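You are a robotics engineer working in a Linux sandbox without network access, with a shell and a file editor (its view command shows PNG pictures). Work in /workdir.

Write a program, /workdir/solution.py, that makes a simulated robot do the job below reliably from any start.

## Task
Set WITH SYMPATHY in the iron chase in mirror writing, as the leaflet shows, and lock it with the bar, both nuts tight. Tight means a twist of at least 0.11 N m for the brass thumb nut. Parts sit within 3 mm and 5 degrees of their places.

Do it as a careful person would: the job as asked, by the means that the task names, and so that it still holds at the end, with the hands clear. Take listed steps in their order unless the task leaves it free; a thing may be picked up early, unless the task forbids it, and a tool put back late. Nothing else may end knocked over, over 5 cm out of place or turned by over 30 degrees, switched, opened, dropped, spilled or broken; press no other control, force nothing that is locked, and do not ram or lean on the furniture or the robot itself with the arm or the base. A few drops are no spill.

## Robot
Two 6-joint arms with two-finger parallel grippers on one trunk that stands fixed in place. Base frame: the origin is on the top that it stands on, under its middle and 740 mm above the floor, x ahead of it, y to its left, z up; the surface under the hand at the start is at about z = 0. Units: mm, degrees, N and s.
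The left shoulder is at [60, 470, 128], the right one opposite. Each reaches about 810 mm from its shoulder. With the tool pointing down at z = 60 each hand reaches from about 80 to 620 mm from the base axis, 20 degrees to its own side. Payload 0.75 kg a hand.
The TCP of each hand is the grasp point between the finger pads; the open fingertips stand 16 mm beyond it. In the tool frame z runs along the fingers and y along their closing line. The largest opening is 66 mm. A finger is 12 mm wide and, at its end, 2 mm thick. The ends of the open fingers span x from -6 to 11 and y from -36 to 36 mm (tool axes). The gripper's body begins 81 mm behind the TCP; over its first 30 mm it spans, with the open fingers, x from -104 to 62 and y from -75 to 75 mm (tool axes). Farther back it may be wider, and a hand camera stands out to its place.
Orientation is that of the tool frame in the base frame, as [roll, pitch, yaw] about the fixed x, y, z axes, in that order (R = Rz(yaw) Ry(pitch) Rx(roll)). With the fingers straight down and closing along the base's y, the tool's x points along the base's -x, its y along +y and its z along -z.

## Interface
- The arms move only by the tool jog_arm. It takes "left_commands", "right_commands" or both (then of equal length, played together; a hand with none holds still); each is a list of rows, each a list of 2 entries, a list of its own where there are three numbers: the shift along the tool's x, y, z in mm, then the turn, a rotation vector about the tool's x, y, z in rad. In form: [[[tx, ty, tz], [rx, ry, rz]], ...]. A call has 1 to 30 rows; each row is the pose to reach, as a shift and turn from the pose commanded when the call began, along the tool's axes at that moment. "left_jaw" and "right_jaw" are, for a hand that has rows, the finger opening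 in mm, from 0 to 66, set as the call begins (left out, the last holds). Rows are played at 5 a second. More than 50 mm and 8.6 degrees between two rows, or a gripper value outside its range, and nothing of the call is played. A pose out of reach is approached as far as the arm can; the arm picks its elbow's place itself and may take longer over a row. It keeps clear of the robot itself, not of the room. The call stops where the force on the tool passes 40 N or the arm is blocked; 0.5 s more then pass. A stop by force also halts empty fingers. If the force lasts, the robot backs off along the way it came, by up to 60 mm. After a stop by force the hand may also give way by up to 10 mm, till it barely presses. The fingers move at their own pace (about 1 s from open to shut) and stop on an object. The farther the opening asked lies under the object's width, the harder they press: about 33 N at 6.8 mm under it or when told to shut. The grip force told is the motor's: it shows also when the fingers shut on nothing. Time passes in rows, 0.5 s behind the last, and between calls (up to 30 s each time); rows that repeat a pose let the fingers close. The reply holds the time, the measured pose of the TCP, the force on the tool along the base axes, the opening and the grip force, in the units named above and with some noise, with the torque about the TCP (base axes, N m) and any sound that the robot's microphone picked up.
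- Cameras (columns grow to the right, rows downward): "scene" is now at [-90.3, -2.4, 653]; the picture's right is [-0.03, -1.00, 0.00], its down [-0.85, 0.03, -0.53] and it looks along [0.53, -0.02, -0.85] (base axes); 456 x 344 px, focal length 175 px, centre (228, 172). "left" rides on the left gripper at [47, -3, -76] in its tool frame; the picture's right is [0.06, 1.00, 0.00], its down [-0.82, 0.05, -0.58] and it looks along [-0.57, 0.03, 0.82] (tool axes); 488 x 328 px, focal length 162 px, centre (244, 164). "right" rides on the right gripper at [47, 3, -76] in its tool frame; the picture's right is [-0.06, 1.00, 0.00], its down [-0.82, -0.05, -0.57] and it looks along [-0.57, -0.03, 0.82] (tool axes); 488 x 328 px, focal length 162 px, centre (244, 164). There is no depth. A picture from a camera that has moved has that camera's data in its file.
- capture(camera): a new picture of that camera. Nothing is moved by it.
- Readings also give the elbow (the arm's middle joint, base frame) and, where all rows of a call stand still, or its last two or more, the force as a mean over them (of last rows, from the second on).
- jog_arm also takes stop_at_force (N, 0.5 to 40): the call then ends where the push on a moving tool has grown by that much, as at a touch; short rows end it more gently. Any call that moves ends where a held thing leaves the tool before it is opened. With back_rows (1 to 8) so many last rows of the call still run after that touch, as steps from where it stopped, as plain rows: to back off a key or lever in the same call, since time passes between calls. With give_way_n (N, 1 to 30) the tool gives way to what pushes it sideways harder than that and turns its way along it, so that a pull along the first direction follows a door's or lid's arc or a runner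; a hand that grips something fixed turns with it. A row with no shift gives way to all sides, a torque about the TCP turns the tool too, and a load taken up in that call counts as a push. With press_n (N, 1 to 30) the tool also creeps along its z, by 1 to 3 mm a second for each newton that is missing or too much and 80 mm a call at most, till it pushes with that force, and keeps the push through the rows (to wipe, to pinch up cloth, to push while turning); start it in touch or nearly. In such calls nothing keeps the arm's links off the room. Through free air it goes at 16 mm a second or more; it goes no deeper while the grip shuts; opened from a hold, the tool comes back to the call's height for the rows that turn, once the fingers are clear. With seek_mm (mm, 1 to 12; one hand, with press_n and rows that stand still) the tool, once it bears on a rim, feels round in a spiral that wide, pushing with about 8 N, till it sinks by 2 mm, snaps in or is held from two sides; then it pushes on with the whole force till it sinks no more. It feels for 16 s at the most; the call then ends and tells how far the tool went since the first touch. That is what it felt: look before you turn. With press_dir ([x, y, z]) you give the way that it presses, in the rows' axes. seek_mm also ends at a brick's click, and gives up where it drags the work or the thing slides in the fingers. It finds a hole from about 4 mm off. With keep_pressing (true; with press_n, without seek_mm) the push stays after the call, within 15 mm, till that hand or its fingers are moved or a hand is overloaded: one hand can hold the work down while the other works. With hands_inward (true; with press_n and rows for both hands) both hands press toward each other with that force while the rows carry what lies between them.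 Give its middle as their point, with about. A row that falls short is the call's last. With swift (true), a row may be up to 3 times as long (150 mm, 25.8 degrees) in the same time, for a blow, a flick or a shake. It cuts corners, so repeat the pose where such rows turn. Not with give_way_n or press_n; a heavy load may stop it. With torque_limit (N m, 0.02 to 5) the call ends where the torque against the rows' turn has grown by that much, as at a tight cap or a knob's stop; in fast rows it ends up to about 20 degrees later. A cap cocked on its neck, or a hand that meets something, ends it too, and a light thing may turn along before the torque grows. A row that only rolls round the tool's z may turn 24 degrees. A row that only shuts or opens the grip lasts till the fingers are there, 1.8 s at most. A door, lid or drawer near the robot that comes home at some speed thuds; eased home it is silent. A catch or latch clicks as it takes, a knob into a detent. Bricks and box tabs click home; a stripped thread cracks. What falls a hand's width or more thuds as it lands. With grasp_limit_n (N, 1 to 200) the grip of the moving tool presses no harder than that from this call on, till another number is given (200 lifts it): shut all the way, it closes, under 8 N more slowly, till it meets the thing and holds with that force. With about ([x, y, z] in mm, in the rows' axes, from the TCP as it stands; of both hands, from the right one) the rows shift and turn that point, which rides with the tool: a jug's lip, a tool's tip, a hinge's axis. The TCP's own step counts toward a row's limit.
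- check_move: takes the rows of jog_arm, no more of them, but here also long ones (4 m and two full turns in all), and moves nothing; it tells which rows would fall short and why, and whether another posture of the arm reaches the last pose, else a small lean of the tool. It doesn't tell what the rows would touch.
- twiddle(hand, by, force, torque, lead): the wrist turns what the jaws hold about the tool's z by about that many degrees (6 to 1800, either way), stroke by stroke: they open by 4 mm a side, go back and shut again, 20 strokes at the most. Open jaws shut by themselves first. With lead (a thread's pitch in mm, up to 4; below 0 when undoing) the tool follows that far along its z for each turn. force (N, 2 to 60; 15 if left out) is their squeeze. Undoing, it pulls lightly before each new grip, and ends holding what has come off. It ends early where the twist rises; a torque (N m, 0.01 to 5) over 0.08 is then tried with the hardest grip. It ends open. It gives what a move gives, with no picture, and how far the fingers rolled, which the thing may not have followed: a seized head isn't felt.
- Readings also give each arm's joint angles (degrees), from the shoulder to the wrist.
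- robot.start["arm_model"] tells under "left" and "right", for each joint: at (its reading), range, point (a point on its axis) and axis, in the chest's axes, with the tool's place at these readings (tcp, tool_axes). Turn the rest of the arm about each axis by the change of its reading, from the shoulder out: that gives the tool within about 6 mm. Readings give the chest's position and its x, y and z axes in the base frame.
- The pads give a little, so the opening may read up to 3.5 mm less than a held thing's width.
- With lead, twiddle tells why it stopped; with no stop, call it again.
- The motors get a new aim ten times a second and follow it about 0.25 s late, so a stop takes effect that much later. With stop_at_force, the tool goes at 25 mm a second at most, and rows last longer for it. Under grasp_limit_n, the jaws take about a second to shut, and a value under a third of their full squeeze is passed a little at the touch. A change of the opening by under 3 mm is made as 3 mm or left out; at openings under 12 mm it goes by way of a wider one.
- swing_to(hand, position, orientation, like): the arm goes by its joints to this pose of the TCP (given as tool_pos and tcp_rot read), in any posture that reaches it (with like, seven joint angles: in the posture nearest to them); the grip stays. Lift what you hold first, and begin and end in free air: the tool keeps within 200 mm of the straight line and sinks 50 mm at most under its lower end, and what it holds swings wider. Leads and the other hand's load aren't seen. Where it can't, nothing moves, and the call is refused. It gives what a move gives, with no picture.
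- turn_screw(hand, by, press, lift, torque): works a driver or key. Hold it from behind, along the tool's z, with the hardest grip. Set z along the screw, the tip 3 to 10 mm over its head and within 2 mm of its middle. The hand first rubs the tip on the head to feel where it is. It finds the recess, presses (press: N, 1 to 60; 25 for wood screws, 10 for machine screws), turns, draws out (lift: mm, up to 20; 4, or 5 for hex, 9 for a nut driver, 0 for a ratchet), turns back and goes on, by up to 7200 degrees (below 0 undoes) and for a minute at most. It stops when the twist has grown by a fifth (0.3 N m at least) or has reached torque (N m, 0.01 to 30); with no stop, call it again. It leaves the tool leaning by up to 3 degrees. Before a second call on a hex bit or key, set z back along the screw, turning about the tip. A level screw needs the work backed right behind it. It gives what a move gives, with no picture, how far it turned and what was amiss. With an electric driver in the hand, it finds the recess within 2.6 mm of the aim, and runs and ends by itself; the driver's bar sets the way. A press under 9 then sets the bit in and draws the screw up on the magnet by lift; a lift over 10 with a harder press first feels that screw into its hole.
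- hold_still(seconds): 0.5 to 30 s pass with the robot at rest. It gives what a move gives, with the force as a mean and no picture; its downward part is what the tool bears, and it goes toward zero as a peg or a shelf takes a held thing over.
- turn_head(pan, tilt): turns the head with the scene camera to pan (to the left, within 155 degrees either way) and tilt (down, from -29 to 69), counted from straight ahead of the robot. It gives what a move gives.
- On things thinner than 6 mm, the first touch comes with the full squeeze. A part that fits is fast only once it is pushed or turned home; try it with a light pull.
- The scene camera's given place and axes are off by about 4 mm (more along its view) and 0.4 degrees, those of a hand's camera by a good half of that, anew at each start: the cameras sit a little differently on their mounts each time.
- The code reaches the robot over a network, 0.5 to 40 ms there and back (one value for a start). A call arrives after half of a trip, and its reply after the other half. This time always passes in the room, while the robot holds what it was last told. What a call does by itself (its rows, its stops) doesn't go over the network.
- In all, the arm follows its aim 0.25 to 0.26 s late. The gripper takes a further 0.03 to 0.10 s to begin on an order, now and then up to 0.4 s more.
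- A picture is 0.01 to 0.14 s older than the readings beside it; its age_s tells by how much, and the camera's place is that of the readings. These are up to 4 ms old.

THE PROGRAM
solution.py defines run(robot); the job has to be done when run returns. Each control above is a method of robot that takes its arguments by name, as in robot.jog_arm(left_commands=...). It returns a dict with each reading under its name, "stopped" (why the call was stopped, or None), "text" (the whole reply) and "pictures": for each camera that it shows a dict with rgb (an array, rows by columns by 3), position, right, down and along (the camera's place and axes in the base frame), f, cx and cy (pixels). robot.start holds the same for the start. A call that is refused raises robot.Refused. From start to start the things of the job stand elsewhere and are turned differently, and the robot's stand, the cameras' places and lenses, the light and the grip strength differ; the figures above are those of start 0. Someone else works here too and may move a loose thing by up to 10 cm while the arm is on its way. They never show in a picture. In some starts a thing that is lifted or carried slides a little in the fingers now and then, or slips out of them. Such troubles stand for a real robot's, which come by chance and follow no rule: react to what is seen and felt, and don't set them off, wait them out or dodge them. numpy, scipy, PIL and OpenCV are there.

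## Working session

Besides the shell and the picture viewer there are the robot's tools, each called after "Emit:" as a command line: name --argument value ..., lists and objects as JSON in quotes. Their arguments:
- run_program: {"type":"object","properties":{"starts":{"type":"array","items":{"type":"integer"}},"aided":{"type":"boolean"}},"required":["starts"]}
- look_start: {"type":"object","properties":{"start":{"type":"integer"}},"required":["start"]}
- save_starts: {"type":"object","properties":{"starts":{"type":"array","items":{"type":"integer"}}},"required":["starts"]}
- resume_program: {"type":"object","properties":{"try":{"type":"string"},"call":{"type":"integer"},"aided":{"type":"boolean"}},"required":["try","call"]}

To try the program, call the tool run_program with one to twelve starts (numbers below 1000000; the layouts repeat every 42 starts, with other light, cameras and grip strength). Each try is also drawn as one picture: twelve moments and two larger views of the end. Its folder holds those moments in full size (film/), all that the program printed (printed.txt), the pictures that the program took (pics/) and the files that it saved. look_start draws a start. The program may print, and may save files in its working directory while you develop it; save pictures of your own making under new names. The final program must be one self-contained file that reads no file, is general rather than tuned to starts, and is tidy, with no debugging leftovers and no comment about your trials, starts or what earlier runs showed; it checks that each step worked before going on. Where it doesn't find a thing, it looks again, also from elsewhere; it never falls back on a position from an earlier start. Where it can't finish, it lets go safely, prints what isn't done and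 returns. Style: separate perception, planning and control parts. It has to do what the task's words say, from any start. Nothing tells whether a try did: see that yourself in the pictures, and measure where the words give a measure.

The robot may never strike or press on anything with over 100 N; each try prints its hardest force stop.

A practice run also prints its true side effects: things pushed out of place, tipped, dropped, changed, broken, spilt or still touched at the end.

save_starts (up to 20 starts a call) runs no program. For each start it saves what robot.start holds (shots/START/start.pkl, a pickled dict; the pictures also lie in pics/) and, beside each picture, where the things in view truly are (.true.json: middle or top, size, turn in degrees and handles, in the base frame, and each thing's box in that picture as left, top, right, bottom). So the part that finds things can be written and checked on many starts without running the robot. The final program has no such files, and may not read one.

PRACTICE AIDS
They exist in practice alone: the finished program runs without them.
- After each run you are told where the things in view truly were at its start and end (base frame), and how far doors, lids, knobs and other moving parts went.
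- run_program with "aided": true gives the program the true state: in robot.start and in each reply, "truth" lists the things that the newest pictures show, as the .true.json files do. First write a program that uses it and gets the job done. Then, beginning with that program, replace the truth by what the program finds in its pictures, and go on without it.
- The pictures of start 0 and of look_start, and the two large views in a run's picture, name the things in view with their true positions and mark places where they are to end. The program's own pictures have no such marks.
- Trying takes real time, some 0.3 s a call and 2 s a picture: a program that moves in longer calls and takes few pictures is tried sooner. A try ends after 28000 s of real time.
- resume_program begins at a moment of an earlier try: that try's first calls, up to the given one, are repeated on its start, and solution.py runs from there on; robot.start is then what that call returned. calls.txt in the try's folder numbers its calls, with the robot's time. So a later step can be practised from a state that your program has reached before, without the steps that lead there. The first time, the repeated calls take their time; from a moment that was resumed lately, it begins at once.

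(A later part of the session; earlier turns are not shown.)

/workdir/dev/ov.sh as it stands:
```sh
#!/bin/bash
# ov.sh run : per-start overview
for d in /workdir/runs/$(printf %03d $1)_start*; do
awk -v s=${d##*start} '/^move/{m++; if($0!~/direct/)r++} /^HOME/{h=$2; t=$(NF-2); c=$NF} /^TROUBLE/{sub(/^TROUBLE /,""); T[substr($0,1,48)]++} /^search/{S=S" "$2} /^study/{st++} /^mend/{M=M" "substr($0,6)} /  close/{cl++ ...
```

Emit:
run_program --starts '[3031,3034,3030,3023,3036,3037,3038,3039,3040,3041,3042,3043]' --aided true

```text
start 3031: the program ran to its end; ended at 1162 s after 1091 calls; force stops 0; side effects: none; picture: runs/048_start3031/film.png
truly, at the start (base frame, mm): iron chase middle [298.0, 135.0, 26.0], turned -90.0 degrees; butterfly block middle [157.0, -108.0, 12.0], turned -42.0 degrees; letter w block middle [189.0, 438.0, 19.0], turned -130.0 degrees; letter i block middle [471.0, 132.0, 23.0], turned 26.0 degrees; letter t block middle [432.0, 299.0, 23.0], turned -29.0 degrees; letter h block middle [172.0, 7.0, 11.0], turned 25.0 degrees; butterfly block middle [303.0, 555.0, 12.0], turned -10.0 degrees; letter s block middle [273.0, 268.0, 23.0], turned 158.0 degrees; letter y block middle [441.0, -96.0, 23.0], turned -23.0 degrees; letter m block middle [206.0, 331.0, 23.0], turned 6.0 degrees; letter p block middle [210.0, -294.0, 10.0], turned 104.0 degrees; letter a block middle [202.0, 522.0, 23.0], turned 149.0 degrees; letter t block middle [427.0, -198.0, 23.0], turned -37.0 degrees; letter h block middle [170.0, 212.0, 15.0], turned 87.0 degrees; letter y block middle [274.0, -195.0, 23.0], turned -62.0 degrees; spacing strip middle [443.0, 384.0, 18.0], turned 175.0 degrees
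truly, at the end (base frame, mm): iron chase middle [297.0, 136.0, 26.0], turned -90.0 degrees; butterfly block middle [335.0, 198.0, 29.0], turned -90.0 degrees; letter w block middle [334.0, 108.0, 29.0], turned -90.0 degrees; letter i block middle [335.0, 128.0, 29.0], turned -90.0 degrees; letter t block middle [335.0, 144.0, 29.0], turned -90.0 degrees; letter h block middle [291.0, 188.0, 29.0], turned -90.0 degrees; butterfly block middle [334.0, 71.0, 29.0], turned -90.0 degrees; letter s block middle [290.0, 58.0, 29.0], turned -90.0 degrees; letter y block middle [291.0, 210.0, 29.0], turned -90.0 degrees; letter m block middle [290.0, 102.0, 29.0], turned -90.0 degrees; letter p block middle [291.0, 125.0, 29.0], turned -90.0 degrees; letter a block middle [291.0, 147.0, 29.0], turned -90.0 degrees; letter t block middle [291.0, 168.0, 29.0], turned -90.0 degrees; letter h block middle [335.0, 164.0, 29.0], turned -90.0 degrees; letter y block middle [290.0, 78.0, 29.0], turned -90.0 degrees; spacing strip middle [313.0, 135.0, 24.0], turned -90.0 degrees
Set and locked.

start 3034: the program ran to its end; ended at 1346 s after 1074 calls; force stops 0; side effects: none; picture: runs/048_start3034/film.png
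truly, at the start (base frame, mm): iron chase middle [297.0, 35.0, 26.0], turned -90.0 degrees; butterfly block middle [184.0, -175.0, 18.0], turned 129.0 degrees; letter w block middle [323.0, 469.0, 12.0], turned -116.0 degrees; letter i block middle [315.0, -120.0, 23.0], turned -84.0 degrees; letter t block middle [295.0, 307.0, 23.0], turned 153.0 degrees; letter h block middle [183.0, -338.0, 16.0], turned 89.0 degrees; butterfly block middle [310.0, 360.0, 23.0], turned -159.0 degrees; letter s block middle [245.0, 190.0, 23.0], turned -90.0 degrees; letter y block middle [299.0, -335.0, 23.0], turned -30.0 degrees; letter m block middle [395.0, 171.0, 23.0], turned 22.0 degrees; letter p block middle [187.0, -102.0, 18.0], turned -115.0 degrees; letter a block middle [244.0, 428.0, 23.0], turned -50.0 degrees; letter t block middle [343.0, -214.0, 23.0], turned -71.0 degrees; letter h block middle [333.0, 256.0, 23.0], turned 7.0 degrees; letter y block middle [250.0, -180.0, 23.0], turned -107.0 degrees; spacing strip middle [422.0, 333.0, 18.0], turned 132.0 degrees
truly, at the end (base frame, mm): iron chase middle [298.0, 36.0, 26.0], turned -90.0 degrees; butterfly block middle [249.0, -264.0, 23.0], turned 0.0 degrees; letter w block middle [335.0, 9.0, 29.0], turned -90.0 degrees; letter i block middle [335.0, 31.0, 29.0], turned -90.0 degrees; letter t block middle [333.0, 54.0, 29.0], turned -89.0 degrees; letter h block middle [183.0, -338.0, 16.0], turned 90.0 degrees; butterfly block middle [335.0, -28.0, 29.0], turned -90.0 degrees; letter s block middle [245.0, 190.0, 23.0], turned -90.0 degrees; letter y block middle [299.0, -335.0, 23.0], turned -30.0 degrees; letter m block middle [395.0, 171.0, 23.0], turned 22.0 degrees; letter p block middle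 [187.0, -103.0, 18.0], turned -113.0 degrees; letter a block middle [244.0, 428.0, 23.0], turned -50.0 degrees; letter t block middle [317.0, -191.0, 23.0], turned 0.0 degrees; letter h block middle [323.0, 79.0, 29.0], turned -84.0 degrees; letter y block middle [250.0, -180.0, 23.0], turned -107.0 degrees; spacing strip middle [422.0, 333.0, 18.0], turned 132.0 degrees
Stopped: the T could not be set.
Not in place: T, H, butterfly, strip, S, Y, M, P, A, T, H, Y, strip, bar, nut, nut

start 3030: the program ran to its end; ended at 1406 s after 1290 calls; force stops 0; side effects: none; picture: runs/048_start3030/film.png
truly, at the start (base frame, mm): iron chase middle [298.0, 85.0, 26.0], turned -90.0 degrees; butterfly block middle [182.0, -139.0, 16.0], turned -90.0 degrees; letter w block middle [157.0, 372.0, 12.0], turned -148.0 degrees; letter i block middle [454.0, -97.0, 23.0], turned -9.0 degrees; letter t block middle [344.0, 258.0, 23.0], turned -26.0 degrees; letter h block middle [256.0, -313.0, 23.0], turned -160.0 degrees; butterfly block middle [198.0, 512.0, 12.0], turned -13.0 degrees; letter s block middle [372.0, 329.0, 23.0], turned 167.0 degrees; letter y block middle [440.0, -194.0, 23.0], turned 44.0 degrees; letter m block middle [291.0, 286.0, 23.0], turned 55.0 degrees; letter p block middle [171.0, -74.0, 12.0], turned -176.0 degrees; letter a block middle [306.0, 504.0, 12.0], turned 20.0 degrees; letter t block middle [323.0, -283.0, 23.0], turned -146.0 degrees; letter h block middle [170.0, 209.0, 11.0], turned -129.0 degrees; letter y block middle [168.0, -288.0, 11.0], turned 44.0 degrees; spacing strip middle [455.0, 389.0, 18.0], turned 65.0 degrees
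truly, at the end (base frame, mm): iron chase middle [297.0, 85.0, 26.0], turned -90.0 degrees; butterfly block middle [335.0, 20.0, 29.0], turned -90.0 degrees; letter w block middle [335.0, 57.0, 29.0], turned -90.0 degrees; letter i block middle [335.0, 78.0, 29.0], turned 90.0 degrees; letter t block middle [335.0, 93.0, 29.0], turned -90.0 degrees; letter h block middle [335.0, 114.0, 29.0], turned -90.0 degrees; butterfly block middle [335.0, 147.0, 29.0], turned -90.0 degrees; letter s block middle [290.0, 7.0, 29.0], turned -90.0 degrees; letter y block middle [291.0, 27.0, 29.0], turned -90.0 degrees; letter m block middle [291.0, 51.0, 29.0], turned -90.0 degrees; letter p block middle [291.0, 75.0, 29.0], turned -90.0 degrees; letter a block middle [291.0, 96.0, 29.0], turned -90.0 degrees; letter t block middle [291.0, 117.0, 29.0], turned -90.0 degrees; letter h block middle [291.0, 138.0, 29.0], turned -90.0 degrees; letter y block middle [291.0, 160.0, 29.0], turned -90.0 degrees; spacing strip middle [313.0, 84.0, 24.0], turned 90.0 degrees
Set and locked.

start 3023: the program ran to its end; ended at 1154 s after 873 calls; force stops 0; side effects: none; picture: runs/048_start3023/film.png
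truly, at the start (base frame, mm): iron chase middle [298.0, 35.0, 26.0], turned -90.0 degrees; butterfly block middle [185.0, -143.0, 18.0], turned 67.0 degrees; letter w block middle [245.0, 324.0, 23.0], turned -91.0 degrees; letter i block middle [363.0, -94.0, 23.0], turned 31.0 degrees; letter t block middle [213.0, 202.0, 23.0], turned -127.0 degrees; letter h block middle [250.0, -198.0, 23.0], turned 152.0 degrees; butterfly block middle [170.0, 368.0, 12.0], turned 112.0 degrees; letter s block middle [174.0, 99.0, 15.0], turned 107.0 degrees; letter y block middle [396.0, -342.0, 23.0], turned -108.0 degrees; letter m block middle [300.0, 309.0, 23.0], turned 162.0 degrees; letter p block middle [170.0, -95.0, 10.0], turned -164.0 degrees; letter a block middle [293.0, 463.0, 12.0], turned 42.0 degrees; letter t block middle [305.0, -344.0, 23.0], turned 130.0 degrees; letter h block middle [289.0, 233.0, 23.0], turned 140.0 degrees; letter y block middle [269.0, -124.0, 23.0], turned -147.0 degrees; spacing strip middle [446.0, 351.0, 18.0], turned -52.0 degrees
truly, at the end (base frame, mm): iron chase middle [298.0, 34.0, 26.0], turned -90.0 degrees; butterfly block middle [335.0, 97.0, 29.0], turned -90.0 degrees; letter w block middle [335.0, 7.0, 29.0], turned -90.0 degrees; letter i block middle [335.0, 28.0, 29.0], turned 90.0 degrees; letter t block middle [335.0, 43.0, 29.0], turned -90.0 degrees; letter h block middle [291.0, 87.0, 29.0], turned -90.0 degrees; butterfly block middle [335.0, -30.0, 29.0], turned -90.0 degrees; letter s block middle [291.0, -43.0, 29.0], turned -90.0 degrees; letter y block middle [291.0, 109.0, 29.0], turned -90.0 degrees; letter m block middle [291.0, 0.0, 29.0], turned -90.0 degrees; letter p block middle [291.0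, 24.0, 29.0], turned -90.0 degrees; letter a block middle [291.0, 46.0, 29.0], turned -90.0 degrees; letter t block middle [291.0, 67.0, 29.0], turned -90.0 degrees; letter h block middle [335.0, 64.0, 29.0], turned -90.0 degrees; letter y block middle [291.0, -24.0, 29.0], turned -90.0 degrees; spacing strip middle [313.0, 34.0, 24.0], turned 90.0 degrees
Set and locked.

start 3036: the program ran to its end; ended at 1903 s after 1641 calls; force stops 0; side effects: none; picture: runs/048_start3036/film.png
truly, at the start (base frame, mm): iron chase middle [297.0, 35.0, 26.0], turned -90.0 degrees; butterfly block middle [182.0, 1.0, 18.0], turned -37.0 degrees; letter w block middle [284.0, 327.0, 23.0], turned -4.0 degrees; letter i block middle [450.0, 56.0, 23.0], turned 161.0 degrees; letter t block middle [410.0, 177.0, 23.0], turned 34.0 degrees; letter h block middle [168.0, -220.0, 12.0], turned 107.0 degrees; butterfly block middle [269.0, 467.0, 12.0], turned 15.0 degrees; letter s block middle [327.0, 309.0, 23.0], turned -29.0 degrees; letter y block middle [419.0, -343.0, 23.0], turned -42.0 degrees; letter m block middle [168.0, 195.0, 15.0], turned -76.0 degrees; letter p block middle [183.0, -53.0, 17.0], turned 72.0 degrees; letter a block middle [170.0, 349.0, 12.0], turned 68.0 degrees; letter t block middle [435.0, -282.0, 23.0], turned 134.0 degrees; letter h block middle [215.0, 295.0, 23.0], turned -133.0 degrees; letter y block middle [217.0, -140.0, 23.0], turned 55.0 degrees; spacing strip middle [400.0, 364.0, 18.0], turned -78.0 degrees
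truly, at the end (base frame, mm): iron chase middle [299.0, 34.0, 26.0], turned -90.0 degrees; butterfly block middle [337.0, 97.0, 29.0], turned -90.0 degrees; letter w block middle [336.0, 7.0, 29.0], turned -90.0 degrees; letter i block middle [336.0, 27.0, 29.0], turned 90.0 degrees; letter t block middle [336.0, 43.0, 29.0], turned -90.0 degrees; letter h block middle [292.0, 88.0, 29.0], turned -91.0 degrees; butterfly block middle [336.0, -30.0, 29.0], turned -90.0 degrees; letter s block middle [292.0, -43.0, 29.0], turned -90.0 degrees; letter y block middle [292.0, -23.0, 29.0], turned -90.0 degrees; letter m block middle [292.0, 1.0, 29.0], turned -90.0 degrees; letter p block middle [292.0, 24.0, 29.0], turned -90.0 degrees; letter a block middle [292.0, 46.0, 29.0], turned -90.0 degrees; letter t block middle [292.0, 67.0, 29.0], turned -90.0 degrees; letter h block middle [337.0, 63.0, 29.0], turned -90.0 degrees; letter y block middle [293.0, 110.0, 29.0], turned -90.0 degrees; spacing strip middle [314.0, 33.0, 24.0], turned 90.0 degrees
Stopped: the nut could not be set.
Not in place: nut

start 3037: the program ran to its end; ended at 1299 s after 1121 calls; force stops 0; side effects: none; picture: runs/048_start3037/film.png
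truly, at the start (base frame, mm): iron chase middle [297.0, 35.0, 26.0], turned -90.0 degrees; butterfly block middle [179.0, -154.0, 18.0], turned -57.0 degrees; letter w block middle [188.0, 310.0, 18.0], turned -174.0 degrees; letter i block middle [310.0, -151.0, 23.0], turned -96.0 degrees; letter t block middle [168.0, 200.0, 10.0], turned 143.0 degrees; letter h block middle [158.0, -232.0, 12.0], turned 60.0 degrees; butterfly block middle [181.0, 388.0, 18.0], turned -128.0 degrees; letter s block middle [301.0, 165.0, 23.0], turned -110.0 degrees; letter y block middle [467.0, -240.0, 23.0], turned 71.0 degrees; letter m block middle [306.0, 210.0, 23.0], turned -73.0 degrees; letter p block middle [251.0, -396.0, 10.0], turned 102.0 degrees; letter a block middle [249.0, 425.0, 23.0], turned -17.0 degrees; letter t block middle [312.0, -332.0, 23.0], turned -66.0 degrees; letter h block middle [176.0, 102.0, 11.0], turned 24.0 degrees; letter y block middle [187.0, -347.0, 18.0], turned 46.0 degrees; spacing strip middle [444.0, 314.0, 18.0], turned -88.0 degrees
truly, at the end (base frame, mm): iron chase middle [298.0, 35.0, 26.0], turned -90.0 degrees; butterfly block middle [335.0, -29.0, 29.0], turned -90.0 degrees; letter w block middle [335.0, 7.0, 29.0], turned -90.0 degrees; letter i block middle [335.0, 28.0, 29.0], turned -90.0 degrees; letter t block middle [291.0, 67.0, 29.0], turned -90.0 degrees; letter h block middle [335.0, 64.0, 29.0], turned -90.0 degrees; butterfly block middle [335.0, 97.0, 29.0], turned -90.0 degrees; letter s block middle [291.0, -42.0, 29.0], turned -90.0 degrees; letter y block middle [291.0, -23.0, 29.0], turned -90.0 degrees; letter m block middle [291.0, 1.0, 29.0], turned -90.0 degrees; letter p block middle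 [291.0, 25.0, 29.0], turned -90.0 degrees; letter a block middle [291.0, 46.0, 29.0], turned -90.0 degrees; letter t block middle [335.0, 43.0, 29.0], turned -90.0 degrees; letter h block middle [291.0, 88.0, 29.0], turned -90.0 degrees; letter y block middle [291.0, 110.0, 29.0], turned -90.0 degrees; spacing strip middle [313.0, 34.0, 24.0], turned 90.0 degrees
Set and locked.

start 3038: the program ran to its end; ended at 1127 s after 883 calls; force stops 0; side effects: none; picture: runs/048_start3038/film.png
truly, at the start (base frame, mm): iron chase middle [298.0, 35.0, 26.0], turned -90.0 degrees; butterfly block middle [182.0, -143.0, 18.0], turned -162.0 degrees; letter w block middle [189.0, 311.0, 19.0], turned 127.0 degrees; letter i block middle [409.0, -181.0, 23.0], turned -32.0 degrees; letter t block middle [268.0, 302.0, 23.0], turned 71.0 degrees; letter h block middle [158.0, -363.0, 12.0], turned 111.0 degrees; butterfly block middle [313.0, 419.0, 23.0], turned 25.0 degrees; letter s block middle [215.0, 247.0, 23.0], turned -76.0 degrees; letter y block middle [425.0, -251.0, 23.0], turned 137.0 degrees; letter m block middle [432.0, 229.0, 23.0], turned -125.0 degrees; letter p block middle [278.0, -313.0, 23.0], turned -10.0 degrees; letter a block middle [240.0, 451.0, 17.0], turned -159.0 degrees; letter t block middle [514.0, -244.0, 10.0], turned -149.0 degrees; letter h block middle [328.0, 271.0, 23.0], turned 7.0 degrees; letter y block middle [227.0, -308.0, 23.0], turned 52.0 degrees; spacing strip middle [400.0, 378.0, 18.0], turned -94.0 degrees
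truly, at the end (base frame, mm): iron chase middle [297.0, 35.0, 26.0], turned -91.0 degrees; butterfly block middle [335.0, 98.0, 29.0], turned -91.0 degrees; letter w block middle [334.0, 7.0, 29.0], turned -91.0 degrees; letter i block middle [335.0, 28.0, 29.0], turned -91.0 degrees; letter t block middle [335.0, 44.0, 29.0], turned -91.0 degrees; letter h block middle [291.0, 88.0, 29.0], turned -91.0 degrees; butterfly block middle [334.0, -29.0, 29.0], turned -91.0 degrees; letter s block middle [290.0, -42.0, 29.0], turned -91.0 degrees; letter y block middle [290.0, -23.0, 29.0], turned -91.0 degrees; letter m block middle [290.0, 1.0, 29.0], turned -91.0 degrees; letter p block middle [291.0, 25.0, 29.0], turned -91.0 degrees; letter a block middle [291.0, 46.0, 29.0], turned -91.0 degrees; letter t block middle [291.0, 67.0, 29.0], turned -91.0 degrees; letter h block middle [335.0, 64.0, 29.0], turned -91.0 degrees; letter y block middle [291.0, 109.0, 29.0], turned -91.0 degrees; spacing strip middle [313.0, 34.0, 24.0], turned 89.0 degrees
Set and locked.

start 3039: the program ran to its end; ended at 1206 s after 995 calls; force stops 0; side effects: none; picture: runs/048_start3039/film.png
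truly, at the start (base frame, mm): iron chase middle [297.0, 135.0, 26.0], turned -90.0 degrees; butterfly block middle [173.0, 13.0, 15.0], turned 87.0 degrees; letter w block middle [264.0, 444.0, 23.0], turned 130.0 degrees; letter i block middle [338.0, -68.0, 23.0], turned -85.0 degrees; letter t block middle [332.0, 312.0, 23.0], turned -126.0 degrees; letter h block middle [150.0, 47.0, 12.0], turned 179.0 degrees; butterfly block middle [266.0, 549.0, 19.0], turned 58.0 degrees; letter s block middle [237.0, 376.0, 23.0], turned -52.0 degrees; letter y block middle [434.0, -159.0, 23.0], turned -126.0 degrees; letter m block middle [434.0, 365.0, 23.0], turned 90.0 degrees; letter p block middle [158.0, 106.0, 12.0], turned -20.0 degrees; letter a block middle [202.0, 460.0, 23.0], turned 175.0 degrees; letter t block middle [321.0, -243.0, 23.0], turned 114.0 degrees; letter h block middle [253.0, 331.0, 23.0], turned 116.0 degrees; letter y block middle [244.0, -179.0, 23.0], turned 105.0 degrees; spacing strip middle [410.0, 517.0, 18.0], turned 176.0 degrees
truly, at the end (base frame, mm): iron chase middle [298.0, 134.0, 26.0], turned -90.0 degrees; butterfly block middle [335.0, 196.0, 29.0], turned -90.0 degrees; letter w block middle [335.0, 107.0, 29.0], turned -90.0 degrees; letter i block middle [335.0, 127.0, 29.0], turned -90.0 degrees; letter t block middle [335.0, 143.0, 29.0], turned -90.0 degrees; letter h block middle [291.0, 187.0, 29.0], turned -90.0 degrees; butterfly block middle [335.0, 70.0, 29.0], turned -90.0 degrees; letter s block middle [290.0, 57.0, 29.0], turned -90.0 degrees; letter y block middle [291.0, 76.0, 29.0], turned -90.0 degrees; letter m block middle [291.0, 100.0, 29.0], turned -90.0 degrees; letter p block middle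 [291.0, 124.0, 29.0], turned -90.0 degrees; letter a block middle [291.0, 146.0, 29.0], turned -90.0 degrees; letter t block middle [291.0, 167.0, 29.0], turned -90.0 degrees; letter h block middle [335.0, 163.0, 29.0], turned -90.0 degrees; letter y block middle [292.0, 209.0, 29.0], turned -90.0 degrees; spacing strip middle [313.0, 133.0, 24.0], turned -90.0 degrees
Set and locked.

start 3040: the program ran to its end; ended at 998 s after 840 calls; force stops 0; side effects: none; picture: runs/048_start3040/film.png
truly, at the start (base frame, mm): iron chase middle [297.0, 35.0, 26.0], turned -90.0 degrees; butterfly block middle [261.0, -382.0, 17.0], turned 3.0 degrees; letter w block middle [245.0, 324.0, 23.0], turned -91.0 degrees; letter i block middle [464.0, -63.0, 23.0], turned -135.0 degrees; letter t block middle [423.0, 280.0, 23.0], turned 82.0 degrees; letter h block middle [175.0, -311.0, 12.0], turned 104.0 degrees; butterfly block middle [298.0, 424.0, 23.0], turned -122.0 degrees; letter s block middle [202.0, 273.0, 23.0], turned -162.0 degrees; letter y block middle [368.0, -391.0, 11.0], turned -64.0 degrees; letter m block middle [317.0, 190.0, 23.0], turned -123.0 degrees; letter p block middle [157.0, 6.0, 12.0], turned 144.0 degrees; letter a block middle [211.0, 401.0, 23.0], turned -105.0 degrees; letter t block middle [315.0, -300.0, 23.0], turned 139.0 degrees; letter h block middle [327.0, 281.0, 23.0], turned -118.0 degrees; letter y block middle [214.0, -223.0, 23.0], turned 3.0 degrees; spacing strip middle [363.0, 351.0, 18.0], turned 179.0 degrees
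truly, at the end (base frame, mm): iron chase middle [297.0, 35.0, 26.0], turned -91.0 degrees; butterfly block middle [335.0, 98.0, 29.0], turned -91.0 degrees; letter w block middle [334.0, 8.0, 29.0], turned -91.0 degrees; letter i block middle [334.0, 28.0, 29.0], turned -91.0 degrees; letter t block middle [291.0, 68.0, 29.0], turned -91.0 degrees; letter h block middle [291.0, 89.0, 29.0], turned -91.0 degrees; butterfly block middle [334.0, -29.0, 29.0], turned -91.0 degrees; letter s block middle [290.0, -42.0, 29.0], turned -91.0 degrees; letter y block middle [291.0, 110.0, 29.0], turned -91.0 degrees; letter m block middle [290.0, 2.0, 29.0], turned -91.0 degrees; letter p block middle [290.0, 26.0, 29.0], turned -91.0 degrees; letter a block middle [291.0, 47.0, 29.0], turned -91.0 degrees; letter t block middle [335.0, 44.0, 29.0], turned -91.0 degrees; letter h block middle [335.0, 64.0, 29.0], turned -91.0 degrees; letter y block middle [290.0, -22.0, 29.0], turned -91.0 degrees; spacing strip middle [313.0, 35.0, 24.0], turned -91.0 degrees
Set and locked.

start 3041: the program ran to its end; ended at 955 s after 750 calls; force stops 0; side effects: none; picture: runs/048_start3041/film.png
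truly, at the start (base frame, mm): iron chase middle [298.0, 235.0, 26.0], turned -90.0 degrees; butterfly block middle [165.0, 96.0, 12.0], turned 150.0 degrees; letter w block middle [212.0, 543.0, 23.0], turned 91.0 degrees; letter i block middle [293.0, 81.0, 23.0], turned -68.0 degrees; letter t block middle [352.0, 429.0, 23.0], turned 130.0 degrees; letter h block middle [247.0, 19.0, 23.0], turned -89.0 degrees; butterfly block middle [274.0, 618.0, 23.0], turned 101.0 degrees; letter s block middle [399.0, 377.0, 23.0], turned 174.0 degrees; letter y block middle [341.0, -130.0, 23.0], turned -113.0 degrees; letter m block middle [301.0, 489.0, 23.0], turned 144.0 degrees; letter p block middle [279.0, -108.0, 23.0], turned 25.0 degrees; letter a block middle [172.0, 626.0, 12.0], turned -147.0 degrees; letter t block middle [319.0, -23.0, 23.0], turned -61.0 degrees; letter h block middle [330.0, 373.0, 23.0], turned -96.0 degrees; letter y block middle [165.0, -71.0, 12.0], turned 161.0 degrees; spacing strip middle [400.0, 590.0, 18.0], turned 61.0 degrees
truly, at the end (base frame, mm): iron chase middle [297.0, 235.0, 26.0], turned -90.0 degrees; butterfly block middle [335.0, 297.0, 29.0], turned -90.0 degrees; letter w block middle [334.0, 208.0, 29.0], turned -90.0 degrees; letter i block middle [334.0, 228.0, 29.0], turned 90.0 degrees; letter t block middle [334.0, 244.0, 29.0], turned -90.0 degrees; letter h block middle [290.0, 288.0, 29.0], turned -90.0 degrees; butterfly block middle [334.0, 171.0, 29.0], turned -90.0 degrees; letter s block middle [290.0, 158.0, 29.0], turned -90.0 degrees; letter y block middle [290.0, 177.0, 29.0], turned -90.0 degrees; letter m block middle [290.0, 201.0, 29.0], turned -90.0 degrees; letter p block middle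 [290.0, 225.0, 29.0], turned -90.0 degrees; letter a block middle [290.0, 246.0, 29.0], turned -90.0 degrees; letter t block middle [290.0, 267.0, 29.0], turned -90.0 degrees; letter h block middle [334.0, 264.0, 29.0], turned -90.0 degrees; letter y block middle [291.0, 309.0, 29.0], turned -90.0 degrees; spacing strip middle [312.0, 234.0, 24.0], turned 90.0 degrees
Set and locked.

start 3042: the program ran to its end; ended at 995 s after 805 calls; force stops 0; side effects: none; picture: runs/048_start3042/film.png
truly, at the start (base frame, mm): iron chase middle [297.0, 235.0, 26.0], turned -90.0 degrees; butterfly block middle [177.0, -15.0, 12.0], turned 101.0 degrees; letter w block middle [202.0, 536.0, 23.0], turned 121.0 degrees; letter i block middle [468.0, 34.0, 23.0], turned -61.0 degrees; letter t block middle [423.0, 374.0, 23.0], turned 131.0 degrees; letter h block middle [162.0, 79.0, 12.0], turned -82.0 degrees; butterfly block middle [254.0, 596.0, 23.0], turned 128.0 degrees; letter s block middle [426.0, 494.0, 23.0], turned 81.0 degrees; letter y block middle [382.0, -157.0, 23.0], turned 91.0 degrees; letter m block middle [360.0, 473.0, 23.0], turned -40.0 degrees; letter p block middle [171.0, 151.0, 12.0], turned -30.0 degrees; letter a block middle [187.0, 592.0, 18.0], turned 124.0 degrees; letter t block middle [389.0, -27.0, 23.0], turned 116.0 degrees; letter h block middle [348.0, 379.0, 23.0], turned -155.0 degrees; letter y block middle [203.0, -157.0, 23.0], turned 82.0 degrees; spacing strip middle [438.0, 593.0, 18.0], turned -148.0 degrees
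truly, at the end (base frame, mm): iron chase middle [297.0, 235.0, 26.0], turned -90.0 degrees; butterfly block middle [335.0, 297.0, 29.0], turned -90.0 degrees; letter w block middle [335.0, 207.0, 29.0], turned -90.0 degrees; letter i block middle [335.0, 228.0, 29.0], turned -90.0 degrees; letter t block middle [335.0, 243.0, 29.0], turned -90.0 degrees; letter h block middle [291.0, 287.0, 29.0], turned -90.0 degrees; butterfly block middle [335.0, 171.0, 29.0], turned -90.0 degrees; letter s block middle [290.0, 157.0, 29.0], turned -90.0 degrees; letter y block middle [291.0, 309.0, 29.0], turned -90.0 degrees; letter m block middle [290.0, 201.0, 29.0], turned -90.0 degrees; letter p block middle [291.0, 224.0, 29.0], turned -90.0 degrees; letter a block middle [291.0, 246.0, 29.0], turned -90.0 degrees; letter t block middle [291.0, 267.0, 29.0], turned -90.0 degrees; letter h block middle [335.0, 264.0, 29.0], turned -90.0 degrees; letter y block middle [291.0, 177.0, 29.0], turned -90.0 degrees; spacing strip middle [313.0, 234.0, 24.0], turned -90.0 degrees
Set and locked.

start 3043: the program ran to its end; ended at 1224 s after 1124 calls; force stops 0; side effects: none; picture: runs/048_start3043/film.png
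truly, at the start (base frame, mm): iron chase middle [298.0, 235.0, 26.0], turned -90.0 degrees; butterfly block middle [254.0, -64.0, 23.0], turned 103.0 degrees; letter w block middle [189.0, 498.0, 19.0], turned -48.0 degrees; letter i block middle [441.0, 193.0, 23.0], turned -96.0 degrees; letter t block middle [429.0, 501.0, 23.0], turned 140.0 degrees; letter h block middle [170.0, -133.0, 12.0], turned 150.0 degrees; butterfly block middle [148.0, 610.0, 12.0], turned 54.0 degrees; letter s block middle [180.0, 290.0, 9.0], turned 177.0 degrees; letter y block middle [429.0, -114.0, 23.0], turned -49.0 degrees; letter m block middle [398.0, 352.0, 23.0], turned -2.0 degrees; letter p block middle [164.0, 103.0, 12.0], turned -108.0 degrees; letter a block middle [283.0, 605.0, 23.0], turned 71.0 degrees; letter t block middle [320.0, -3.0, 23.0], turned -126.0 degrees; letter h block middle [269.0, 434.0, 23.0], turned -176.0 degrees; letter y block middle [230.0, -178.0, 18.0], turned 139.0 degrees; spacing strip middle [433.0, 600.0, 18.0], turned 11.0 degrees
truly, at the end (base frame, mm): iron chase middle [294.0, 238.0, 26.0], turned -92.0 degrees; butterfly block middle [330.0, 173.0, 29.0], turned -92.0 degrees; letter w block middle [331.0, 210.0, 29.0], turned -92.0 degrees; letter i block middle [332.0, 230.0, 29.0], turned -92.0 degrees; letter t block middle [332.0, 246.0, 29.0], turned -92.0 degrees; letter h block middle [289.0, 292.0, 29.0], turned -91.0 degrees; butterfly block middle [334.0, 299.0, 29.0], turned -92.0 degrees; letter s block middle [285.0, 161.0, 29.0], turned -92.0 degrees; letter y block middle [286.0, 181.0, 29.0], turned -92.0 degrees; letter m block middle [287.0, 205.0, 29.0], turned -92.0 degrees; letter p block middle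 [287.0, 228.0, 29.0], turned -92.0 degrees; letter a block middle [288.0, 250.0, 29.0], turned -92.0 degrees; letter t block middle [289.0, 271.0, 29.0], turned -92.0 degrees; letter h block middle [333.0, 266.0, 29.0], turned -92.0 degrees; letter y block middle [290.0, 314.0, 29.0], turned -91.0 degrees; spacing strip middle [310.0, 237.0, 24.0], turned 88.0 degrees
Set and locked.
```

```bash
cd /workdir && dev/ov.sh 48 | cut -c1-260; grep -nE '^(move|HOME|TROUBLE|mend|search|study|trouble)|   ->' runs/048_start3034/dev.txt | cut -c1-200 | head -120
```

```text
3023 L41 home=18 t=1144 cpu=33 moves=26 relays=7 studies=7 close=0 pecks=3 mend [] search[ S] | 1x the S was not where it had been seen
3030 L6 home=18 t=1396 cpu=51 moves=36 relays=15 studies=9 close=0 pecks=3 mend [] [] [] [] search[ H Y nut] | 1x the left arm was stopped: stopped in row 1 (left | 1x the right arm was stopped: stopped in row 4 (rig | 1x the left arm was stopped: stopped in r
3031 L7 home=18 t=1152 cpu=40 moves=27 relays=8 studies=8 close=0 pecks=3 mend [] [] search[]
3034 L10 home=2 t=582 cpu=45 moves=28 relays=2 studies=7 close=0 pecks=0 mend [3, 4] [] [2] [] [] [] [] [] [] [] [] [] [] [] [] [] [] [] [] [] search[ H] | 1x the I could not be read | 18x the T met something on its way | 1x the H was not where it had been see
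3036 L12 home=17 t=1090 cpu=56 moves=56 relays=27 studies=11 close=0 pecks=13 mend [] [] [] [] [] [] [] [] [] [] [] [] [] search[ M M nut nut nut nut nut nut nut nut nut nut nut nut nut nut nut nut nut nut nut nut nut] | 2x the left arm was stopped: stopped in
3037 L13 home=18 t=1289 cpu=57 moves=29 relays=10 studies=16 close=0 pecks=3 mend [] [] [] search[]
3038 L14 home=18 t=1116 cpu=34 moves=26 relays=6 studies=3 close=0 pecks=6 mend [] [] search[]
3039 L15 home=18 t=1197 cpu=41 moves=28 relays=5 studies=2 close=0 pecks=5 mend [] [] [] [] [] search[ butterfly W] | 1x the bar does not go down | 1x the Y met something on its way | 1x the left arm was stopped: stopped in row 3 (left | 1x the left arm was st
3040 L16 home=18 t=987 cpu=31 moves=24 relays=4 studies=3 close=0 pecks=3 mend [] [] search[]
3041 L17 home=18 t=944 cpu=27 moves=23 relays=4 studies=2 close=0 pecks=3 mend [] search[]
3042 L18 home=18 t=985 cpu=26 moves=25 relays=6 studies=0 close=0 pecks=4 mend [] search[]
3043 L19 home=18 t=1213 cpu=35 moves=27 relays=8 studies=3 close=0 pecks=6 mend [] search[] | 1x the W has turned in the fingers | 1x the left arm was stopped: stopped in row 6 (left
75:move 0 butterfly(-29.9,325.5,22.5) y-159 t0 m0.81 g218 v7F left cost 1.0 open 44 tilt 10 roll 0 direct
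89:HOME 0 butterfly [-0.45  0.87  0.    0.   -0.   -0.26] t 95.2 cpu 11
90:move 1 W(-16.9,434.3,11.5) y-117 t0 m0.70 g165 v7F left cost 0.6 open 44 tilt 10 roll 0 direct
103:HOME 1 W [-0.42 -0.07 -0.    0.   -0.   -0.01] t 120.3 cpu 12
104:move 2 I(-25.1,-154.7,22.5) y96 t0 m0.81 g146 v7F right cost 1.1 open 44 tilt 10 roll 0 direct
116:HOME 2 I [-2.84  4.23 -0.    0.   -0.   -0.03] t 145.2 cpu 12
117:move 3 T(-45.0,272.0,22.5) y153 t0 m0.80 g174 v7F left cost 0.3 open 44 tilt 0 roll 0 direct
130:HOME 3 T [-0.57  1.51 -0.   -0.   -0.   -0.12] t 171.4 cpu 13
131:move 4 H(-7.0,221.1,22.5) y7 t0 m0.71 g164 v7F left cost 0.2 open 44 tilt 0 roll 0 direct
144:HOME 4 H [-0.71  1.59 -0.    0.01 -0.   -0.5 ] t 199.7 cpu 13
145:move 5 butterfly(-155.5,-209.9,18.6) y129 t14 m0.70 g167 v7 right cost 6.1 open 44 tilt 16 roll 0 [ -92.  -300.    22.5]
155:move 5 butterfly(-93.6,-299.5,22.5) y-91 t0 m0.93 g48 v1F right cost 3.3 open 44 tilt 20 roll 0 direct
169:trouble the butterfly met something on its way
173:TROUBLE the butterfly met something on its way
194:mend [3, 4]
198:study T(-5.8,10.2,28.8) y-90 t0 m0.84 g32 v1F
199:   -> T(-5.3,10.1,28.8) y-89 t0 m0.44 g14 v4F? I(-12.6,7.1,23.1) y-60 t90 m0.43 g4 v4F?
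200:move 3 H(-6.0,30.8,28.8) y-91 t0 m0.76 g33 v1F left cost 1.6 open 31 tilt 0 roll 0 [  0.  250.   22.5]
202:search H [-5.95 30.78 28.8 ]
256:study butterfly(-13.3,30.1,30.7) y106 t164 m0.46 g12 v4?
257:   -> butterfly(-13.5,30.3,29.7) y-75 t166 m0.38 g-6 v7? butterfly(-13.6,31.6,27.4) y-76 t179 m0.41 g4 v7?
334:study butterfly(-13.9,32.1,28.7) y-74 t169 m0.45 g20 v7?
335:   -> butterfly(-12.2,30.6,28.8) y-76 t180 m0.39 g-1 v8F? butterfly(-12.5,31.4,28.8) y105 t180 m0.40 g2 v8F?
339:study butterfly(-304.9,491.0,15.9) y11 t94 m0.39 g1 v1?
340:   -> butterfly(-308.0,487.5,14.9) y11 t90 m0.24 g-30 v4F? I(-296.7,488.2,6.6) y69 t65 m0.23 g-17 v4?
344:study butterfly(-291.2,475.1,20.2) y-27 t140 m0.35 g-1 v1?
345:   -> butterfly(-293.4,473.4,20.7) y-25 t140 m0.26 g-28 v4? I(-296.6,490.1,13.0) y48 t92 m0.23 g-30 v4?
365:trouble the H was not where it had been seen
366:TROUBLE the H was not where it had been seen
367:move 3 T(3.1,-248.7,22.5) y-71 t0 m0.82 g171 v7F right cost 1.4 open 44 tilt 10 roll 0 direct
377:trouble the T met something on its way
381:TROUBLE the T met something on its way
398:mend []
399:move 3 T(0.2,-277.2,22.5) y0 t0 m0.93 g37 v1F right cost 1.4 open 44 tilt 10 roll 0 direct
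409:trouble the T met something on its way
413:TROUBLE the T met something on its way
430:mend [2]
434:study I(-8.1,-1.4,28.8) y91 t0 m0.88 g28 v1F
435:   -> I(-10.0,-2.2,28.8) y-91 t0 m0.50 g31 v4F? butterfly(-11.4,14.2,28.8) y-89 t180 m0.28 g-32 v4F?
436:move 2 I(-10.0,-2.2,28.8) y-91 t0 m0.50 g31 v4F? left cost 1.5 open 44 tilt 0 roll 0 direct
442:study I(-9.0,-1.5,28.8) y-90 t0 m0.50 g31 v5F?
443:   -> I(-9.6,-1.8,28.8) y90 t0 m0.45 g29 v8F? butterfly(-13.4,22.4,28.8) y-82 t180 m0.25 g-81 v8F?
444:trouble the I could not be read
445:TROUBLE the I could not be read
446:move 2 I(-9.6,-1.8,28.8) y90 t0 m0.45 g29 v8F? left cost 2.3 open 36 tilt 0 roll 0 direct
459:HOME 2 I [-0.5   1.58  0.    0.   -0.    0.48] t 582.2 cpu 45
469:mend []
470:move 3 T(22.1,-276.7,22.5) y60 t0 m0.95 g38 v1F right cost 1.4 open 44 tilt 10 roll 0 direct
481:trouble the T met something on its way
485:TROUBLE the T met something on its way
495:mend []
496:move 3 T(22.1,-273.9,22.5) y-180 t0 m0.95 g38 v1F right cost 1.4 open 44 tilt 10 roll 0 direct
505:trouble the T met something on its way
509:TROUBLE the T met something on its way
519:mend []
520:move 3 T(23.1,-300.5,22.5) y-60 t0 m0.94 g38 v1F right cost 1.4 open 44 tilt 10 roll 0 direct
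530:trouble the T met something on its way
534:TROUBLE the T met something on its way
544:mend []
545:move 3 T(22.8,-295.8,22.5) y121 t0 m0.94 g37 v1F right cost 1.4 open 44 tilt 10 roll 0 direct
556:trouble the T met something on its way
560:TROUBLE the T met something on its way
570:mend []
571:move 3 T(21.3,-300.5,22.5) y-121 t0 m0.94 g37 v1F right cost 1.5 open 44 tilt 10 roll 0 direct
581:trouble the T met something on its way
585:TROUBLE the T met something on its way
595:mend []
596:move 3 T(-0.3,-249.0,22.5) y120 t0 m0.94 g37 v1F right cost 1.5 open 44 tilt 10 roll 0 direct
607:trouble the T met something on its way
611:TROUBLE the T met something on its way
621:mend []
622:move 3 T(-45.9,-148.9,22.5) y-30 t0 m0.95 g38 v1F right cost 1.5 open 44 tilt 10 roll 0 direct
633:trouble the T met something on its way
637:TROUBLE the T met something on its way
647:mend []
648:move 3 T(-23.6,-249.2,22.5) y60 t0 m0.95 g38 v1F right cost 1.5 open 44 tilt 10 roll 0 direct
659:trouble the T met something on its way
663:TROUBLE the T met something on its way
673:mend []
674:move 3 T(45.8,-350.6,22.5) y0 t0 m0.95 g38 v1F right cost 1.4 open 44 tilt 10 roll 0 direct
684:trouble the T met something on its way
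688:TROUBLE the T met something on its way
698:mend []
699:move 3 T(46.2,-344.0,22.5) y90 t0 m0.92 g37 v1F right cost 1.4 open 44 tilt 10 roll 0 direct
710:trouble the T met something on its way
714:TROUBLE the T met something on its way
724:mend []
725:move 3 T(46.5,-347.9,22.5) y-90 t0 m0.95 g38 v1F right cost 1.4 open 44 tilt 10 roll 0 direct
736:trouble the T met something on its way
740:TROUBLE the T met something on its way
750:mend []
751:move 3 T(-47.1,-150.9,22.5) y-91 t0 m0.92 g37 v1F right cost 1.5 open 44 tilt 10 roll 0 direct
762:trouble the T met something on its way
766:TROUBLE the T met something on its way
776:mend []
777:move 3 T(46.6,-349.6,22.5) y150 t0 m0.95 g38 v1F right cost 1.4 open 44 tilt 10 roll 0 direct
787:trouble the T met something on its way
791:TROUBLE the T met something on its way
801:mend []
802:move 3 T(-44.1,-149.6,22.5) y31 t0 m0.91 g36 v1F right cost 1.5 open 44 tilt 10 roll 0 direct
813:trouble the T met something on its way
817:TROUBLE the T met something on its way
827:mend []
828:move 3 T(-25.4,-249.0,22.5) y-180 t0 m0.95 g38 v1F right cost 1.5 open 44 tilt 10 roll 0 direct
838:trouble the T met something on its way
842:TROUBLE the T met something on its way
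852:mend []
853:move 3 T(22.1,-251.8,22.5) y-30 t0 m0.93 g38 v1F right cost 1.7 open 44 tilt 10 roll 0 direct
862:trouble the T met something on its way
866:TROUBLE the T met something on its way
876:mend []
```

```bash
cd /workdir && sed -n 104,201p runs/048_start3034/dev.txt | cut -c1-190
```

```text
move 2 I(-25.1,-154.7,22.5) y96 t0 m0.81 g146 v7F right cost 1.1 open 44 tilt 10 roll 0 direct
    pick 0.3938185595538327 I(-24.9,-154.9,22.5) y96 t0 m0.92 g30 v0?
    read True I(-25.0,-154.7,22.5) y96 t0 m0.82 g172 v8F
    at t 128.3 [ 1.   0.2  0.  -0.   0.  -0. ] F [1.0, 0.2, 2.2] o 43.9 0.1
      settle [ 0.    0.    0.    0.2   0.23 -0.12] [ 0.06 -0.03  0.09  0.36 -0.04 -0.16] t 130.1 [-0.3  0.8 -0.   0.2  0.2 -0. ] F [2.0, 1.8, -0.7] o 43.9 0.1
    shut t 132.2 [-0.4  0.8  0.   0.2  0.2 -0.1] F [1.2, -0.5, 0.1] o 28.8 32.8
    held m0.78 n45 0 [-0.42  0.01 -0.07 -0.01  1.21  0.03] 28.8
    chase True 0 27 26 26 m0.80 [-42.23   0.21] -0.06
    bring[-4.   4.   1.5] t 139.4 [-0.7  0.3  0.  -0.1 -0.   0.1] F [1.8, 1.2, 1.4] o 28.8 33.0
    bring[1.2 3.  1.2] t 140.6 [-3.4  0.9 -1.2 -0.1  0.1  0.2] F [-3.3, -6.1, -0.1] o 28.8 33.0
    chase True 0 26 27 27 m0.79 [-42.24   0.22] -0.06
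    rest I(-7.5,-2.5,28.8) y90 t0 m0.88 g28 v1F [-0.62  0.32 -0.    0.   -0.   -0.03]
HOME 2 I [-2.84  4.23 -0.    0.   -0.   -0.03] t 145.2 cpu 12
move 3 T(-45.0,272.0,22.5) y153 t0 m0.80 g174 v7F left cost 0.3 open 44 tilt 0 roll 0 direct
    pick 0.38786950143656995 T(-44.9,272.3,22.5) y153 t0 m0.83 g35 v0?
    read True T(-44.9,272.1,22.5) y153 t0 m0.80 g206 v8F
    at t 152.6 [ 0.1  0.2 -0.7 -0.   0.   0.2] F [-0.7, 0.4, 1.2] o 43.8 0.1
    shut t 154.8 [ 1.2 -0.6 -1.1 -0.3 -0.3  0.2] F [0.4, 0.5, 0.1] o 28.8 33.3
    held m0.74 n62 0 [-0.24 -0.01  0.09 -0.04  0.03  0.04] 28.8
    chase True 0 23 24 24 m0.76 [-42.23   0.2 ] -0.06
    bring[-4.   8.2  1.5] t 163.3 [ 1.5  0.9 -0.3 -0.2 -0.   0.3] F [-0.1, -0.3, 1.8] o 28.8 33.3
    bring[1.2 7.2 1.2] t 164.3 [-0.6  0.8 -0.3  0.   0.2  0.1] F [-3.4, 3.9, 0.2] o 28.8 33.1
    bring[ 1.2 -2.2  1.5] t 165.6 [-0.6  1.8 -0.9  0.2  0.2  0.2] F [-2.1, 5.2, 0.1] o 28.8 32.4
    bring[1.2 0.4 1.5] t 166.8 [-1.2  0.7 -2.   0.4  0.2  0.1] F [3.2, -6.1, -0.9] o 28.8 32.6
    chase True 0 28 30 30 m0.77 [-42.23   0.19] -0.06
    rest T(-5.2,10.2,28.8) y-90 t0 m0.84 g32 v1F [-0.47  0.32 -0.   -0.   -0.   -0.12]
HOME 3 T [-0.57  1.51 -0.   -0.   -0.   -0.12] t 171.4 cpu 13
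move 4 H(-7.0,221.1,22.5) y7 t0 m0.71 g164 v7F left cost 0.2 open 44 tilt 0 roll 0 direct
    pick 0.48945167633626063 H(-7.2,221.2,22.5) y7 t0 m0.78 g39 v0?
    read True H(-7.1,221.1,22.5) y7 t0 m0.72 g200 v8F
    at t 178.6 [-0.2  0.5  0.7 -0.2 -0.2  0. ] F [0.5, 0.2, 1.8] o 43.8 0.0
    shut t 180.7 [-0.5  0.8  0.4 -0.1 -0.2  0. ] F [2.0, -1.2, -0.2] o 28.8 32.4
    held m0.66 n83 0 [ 0.6   0.1   0.66 -0.01  3.7   0.28] 28.8
    chase True 0 24 24 24 m0.79 [-42.23   0.18] -0.06
    bring[-4.   5.5  1.5] t 191.6 [ 0.3 -0.3 -0.2  0.1  0.2 -0.2] F [-0.3, -0.6, 1.3] o 28.8 33.1
    bring[1.2 4.5 1.2] t 192.8 [-0.8 -0.8 -0.2  0.   0.1 -0.3] F [-3.0, 3.3, -0.5] o 28.8 33.4
    bring[ 1.2 -2.2  1.5] t 193.9 [-0.7  1.8  0.   0.3  0.3 -0. ] F [-3.9, 7.1, -1.3] o 28.8 32.9
    bring[1.2 0.5 1.5] t 195.1 [-0.8 -0.  -1.   0.4  0.3 -0. ] F [2.9, -5.8, -0.8] o 28.8 33.4
    chase True 0 23 25 24 m0.72 [-42.23   0.18] -0.07
    rest H(-5.3,30.8,28.8) y-91 t0 m0.76 g33 v1F [-1.    0.96 -0.    0.01 -0.   -0.5 ]
HOME 4 H [-0.71  1.59 -0.    0.01 -0.   -0.5 ] t 199.7 cpu 13
move 5 butterfly(-155.5,-209.9,18.6) y129 t14 m0.70 g167 v7 right cost 6.1 open 44 tilt 16 roll 0 [ -92.  -300.    22.5]
    pick 0.8041154932501526 butterfly(-155.9,-209.6,18.6) y130 t14 m0.92 g47 v0?
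      settle [ 0.    0.    0.    0.54  0.42 -0.49] [ 0.01 -0.04  0.08  0.2   0.54 -0.15] t 207.3 [ 0.  -1.2  1.7 -0.1  0.5 -0.1] F [0.5, 0.3, -0.5] o 43.8 0.0
      settle [ 0.    0.    0.    0.33 -0.28 -0.34] [-0.03  0.01  0.02  0.14 -0.66 -0.1 ] t 209.1 [ 1.2  0.5  2.1  0.5  0.2 -0.2] F [1.5, 2.4, -1.0] o 43.8 0.1
      settle [ 0.    0.    0.    0.28  0.35 -0.34] [ 0.03  0.   -0.08  0.18  0.91 -0.41] t 210.8 [-0.9 -1.2  1.8 -0.1  0.7  0.3] F [0.9, 1.5, -2.1] o 43.8 0.0
    at t 212.7 [-0.1  0.2  0.7  0.3  0.  -0.3] F [-0.2, 0.8, 2.6] o 43.8 0.1
    shut t 214.8 [-0.4  0.2  0.7  0.3  0.2 -0.5] F [0.2, 0.4, -1.0] o 28.9 33.3
    held m0.76 n80 0 [-0.65  0.   -0.54 -0.03  0.19  0.09] 28.9
    down t 223.2 [-1.  -0.1  0.8  0.2 -0.  -0.4] F [0.2, 1.4, 5.4] o 28.9 32.7
    rest butterfly(-93.6,-299.5,22.5) y-91 t0 m0.93 g48 v1F [-1.64  0.49  0.    0.   -0.   -0.74]
move 5 butterfly(-93.6,-299.5,22.5) y-91 t0 m0.93 g48 v1F right cost 3.3 open 44 tilt 20 roll 0 direct
    pick 0.15065608609812314 butterfly(-93.5,-299.5,22.5) y-91 t0 m0.93 g48 v0?
    read True butterfly(-93.6,-299.5,22.5) y-91 t0 m0.94 g95 v2F
    at t 234.4 [ 1.  -0.   0.6 -0.4 -0.1 -0.2] F [0.5, 1.2, 1.3] o 43.9 0.0
      settle [ 0.    0.    0.    0.14  0.26 -0.23] [-0.04 -0.02  0.17  0.45  0.25 -0.81] t 236.1 [-0.9 -0.2  0.1 -0.3  0.2  0.3] F [0.2, 1.0, -0.8] o 43.9 0.0
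      settle [ 0.    0.    0.   -0.03 -0.27  0.24] [-0.14 -0.   -0.02 -0.11 -0.19  0.15] t 237.9 [ 0.4 -0.6  0.2 -0.3  0.   0. ] F [0.1, -0.3, 0.0] o 43.9 0.1
    shut t 240.2 [ 0.7 -0.4  0.3 -0.2 -0.1  0.1] F [-0.8, -0.6, -0.2] o 28.8 32.6
    held m0.78 n80 0 [-0.1  -0.05  0.2  -0.08  0.37  0.19] 28.8
    chase True 0 41 41 40 m0.86 [-42.22   0.17] -0.07
    bring[-3.5  4.7 16. ] t 247.7 [-0.3 -0.2 -2.5 -0.4 -0.  -0. ] F [4.9, 9.2, -0.2] o 28.8 33.0
    bring[-3.5 -2.  15.5] t 248.9 [-3.3  1.9 -4.2 -0.1 -0.1  0.3] F [4.7, 10.1, 0.2] o 28.8 32.8
    bring[-3.5 -0.7  5.5] t 250.8 [-4.5  0.4 -5.6 -0.2  0.2  0.3] F [-3.4, -5.9, 0.5] o 28.8 32.8
    bring[-3.5  0.5  1.5] t 251.9 [-3.5  0.2 -1.7 -0.2  0.1  0.2] F [-3.2, -6.4, 1.1] o 28.8 32.7
    bring[1.2 0.5 1.5] t 253.1 [-7.   1.3 -1.7 -0.2  0.1  0.3] F [-5.6, -8.9, 1.6] o 28.8 32.7
trouble the butterfly met something on its way
    held m0.76 n80 0 [-0.2  -0.01 -0.13 -0.05  0.46  0.12] 28.8
    down t 262.6 [ 1.3  0.9 -0.1  0.1 -0.2  0.1] F [0.6, 0.9, 1.5] o 28.8 32.8
    rest butterfly(-91.2,-299.0,22.5) y0 t0 m0.92 g47 v1F [ 0.81  1.01  0.    0.   -0.    0.16]
TROUBLE the butterfly met something on its way
  view right [-38.61 -50.93  91.73] True 20 [-0.1   0.23  0.97  0.08  0.04 -0.02]
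  view right [ -3.71 -53.15  88.3 ] True 21 [-0.2   0.47  0.34 -0.04 -0.03 -0.  ]
  view left [-35.29  40.08  91.09] True 22 [-0.08  0.75 -0.37  0.11 -0.16  0.14]
    chase True 0 80 83 83 m0.90 [-42.12   0.24] -0.04
    chase True 0 61 62 62 m0.86 [-42.21   0.25] -0.04
    chase True 0 28 31 31 m0.66 [-42.17   0.2 ] -0.05
    home 0 butterfly(-5.1,-63.6,28.8) y-90 t0 m0.85 g114 v3F? l0.94 [-0.61  0.19 -0.  ] [-0.29  0.41  0.  ]
    home 1 W(-5.7,-27.0,28.8) y-90 t0 m0.77 g110 v3F? l1.12 [-1.23  0.06 -0.  ] [-1.    0.29  0.  ]
    home 2 I(-8.9,-1.5,28.8) y90 t0 m0.65 g41 v3F? l1.16 [-4.34  5.15 -0.  ] [-4.29  5.29  0.  ]
    home 3 T(-7.9,17.6,28.8) y-89 t0 m0.82 g67 v3F? l1.10 [-3.5  8.6 -0. ] [-3.11  9.21  0.  ]
    home 4 H(-6.8,24.6,28.8) y-87 t0 m0.33 g-13 v3F? l0.25 [-2.81 -5.47 -0.  ] [-1.57 -3.81  0.  ]
  view left [-32.9   39.72 119.69] True 23 [-0.17  0.25  0.3   0.   -0.14  0.03]
  view left [-60.87 -21.35  89.52] True 24 [ 0.7  -0.27  0.4   0.04  0.09  0.  ]
  view left [-34.2    9.23  89.09] True 25 [-0.07 -0.05 -0.11  0.04 -0.2   0.05]
    chase True 0 80 79 80 m0.86 [-42.11   0.23] -0.05
    chase True 0 50 52 51 m0.80 [-42.12   0.23] -0.04
    chase True 1 29 40 41 m0.75 [-42.83   0.13] -0.03
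    home 2 I(-9.1,-1.5,28.8) y90 t0 m0.75 g78 v4F? l1.29 [-3.91  5.11 -0.  ] [-3.83  5.32  0.  ]
    home 3 T(-8.0,17.6,28.8) y-89 t0 m0.81 g110 v4F? l1.18 [-2.91  8.67 -0.  ] [-2.55  9.24  0.  ]
    home 4 H(-8.1,23.8,28.8) y-90 t0 m0.38 g-5 v4F? l0.34 [-2.9  -5.52 -0.  ] [-2.76 -5.32  0.  ]
mend [3, 4]
  view left [36.91 10.01 79.15] True 26 [ 0.56  0.51  0.04 -0.03  0.01  0.09]
  view left [-91.22   3.04  77.15] True 26 [ 0.59 -0.47 -1.28 -0.23  0.41 -0.07]
  view right [-89.05   8.6   77.69] True 21 [-0.73  0.25 -0.18  0.16  0.24  0.  ]
study T(-5.8,10.2,28.8) y-90 t0 m0.84 g32 v1F
   -> T(-5.3,10.1,28.8) y-89 t0 m0.44 g14 v4F? I(-12.6,7.1,23.1) y-60 t90 m0.43 g4 v4F?
move 3 H(-6.0,30.8,28.8) y-91 t0 m0.76 g33 v1F left cost 1.6 open 31 tilt 0 roll 0 [  0.  250.   22.5]
    pick None H(-7.6,30.1,28.8) y-90 t0 m0.34 g-5 v0?
```

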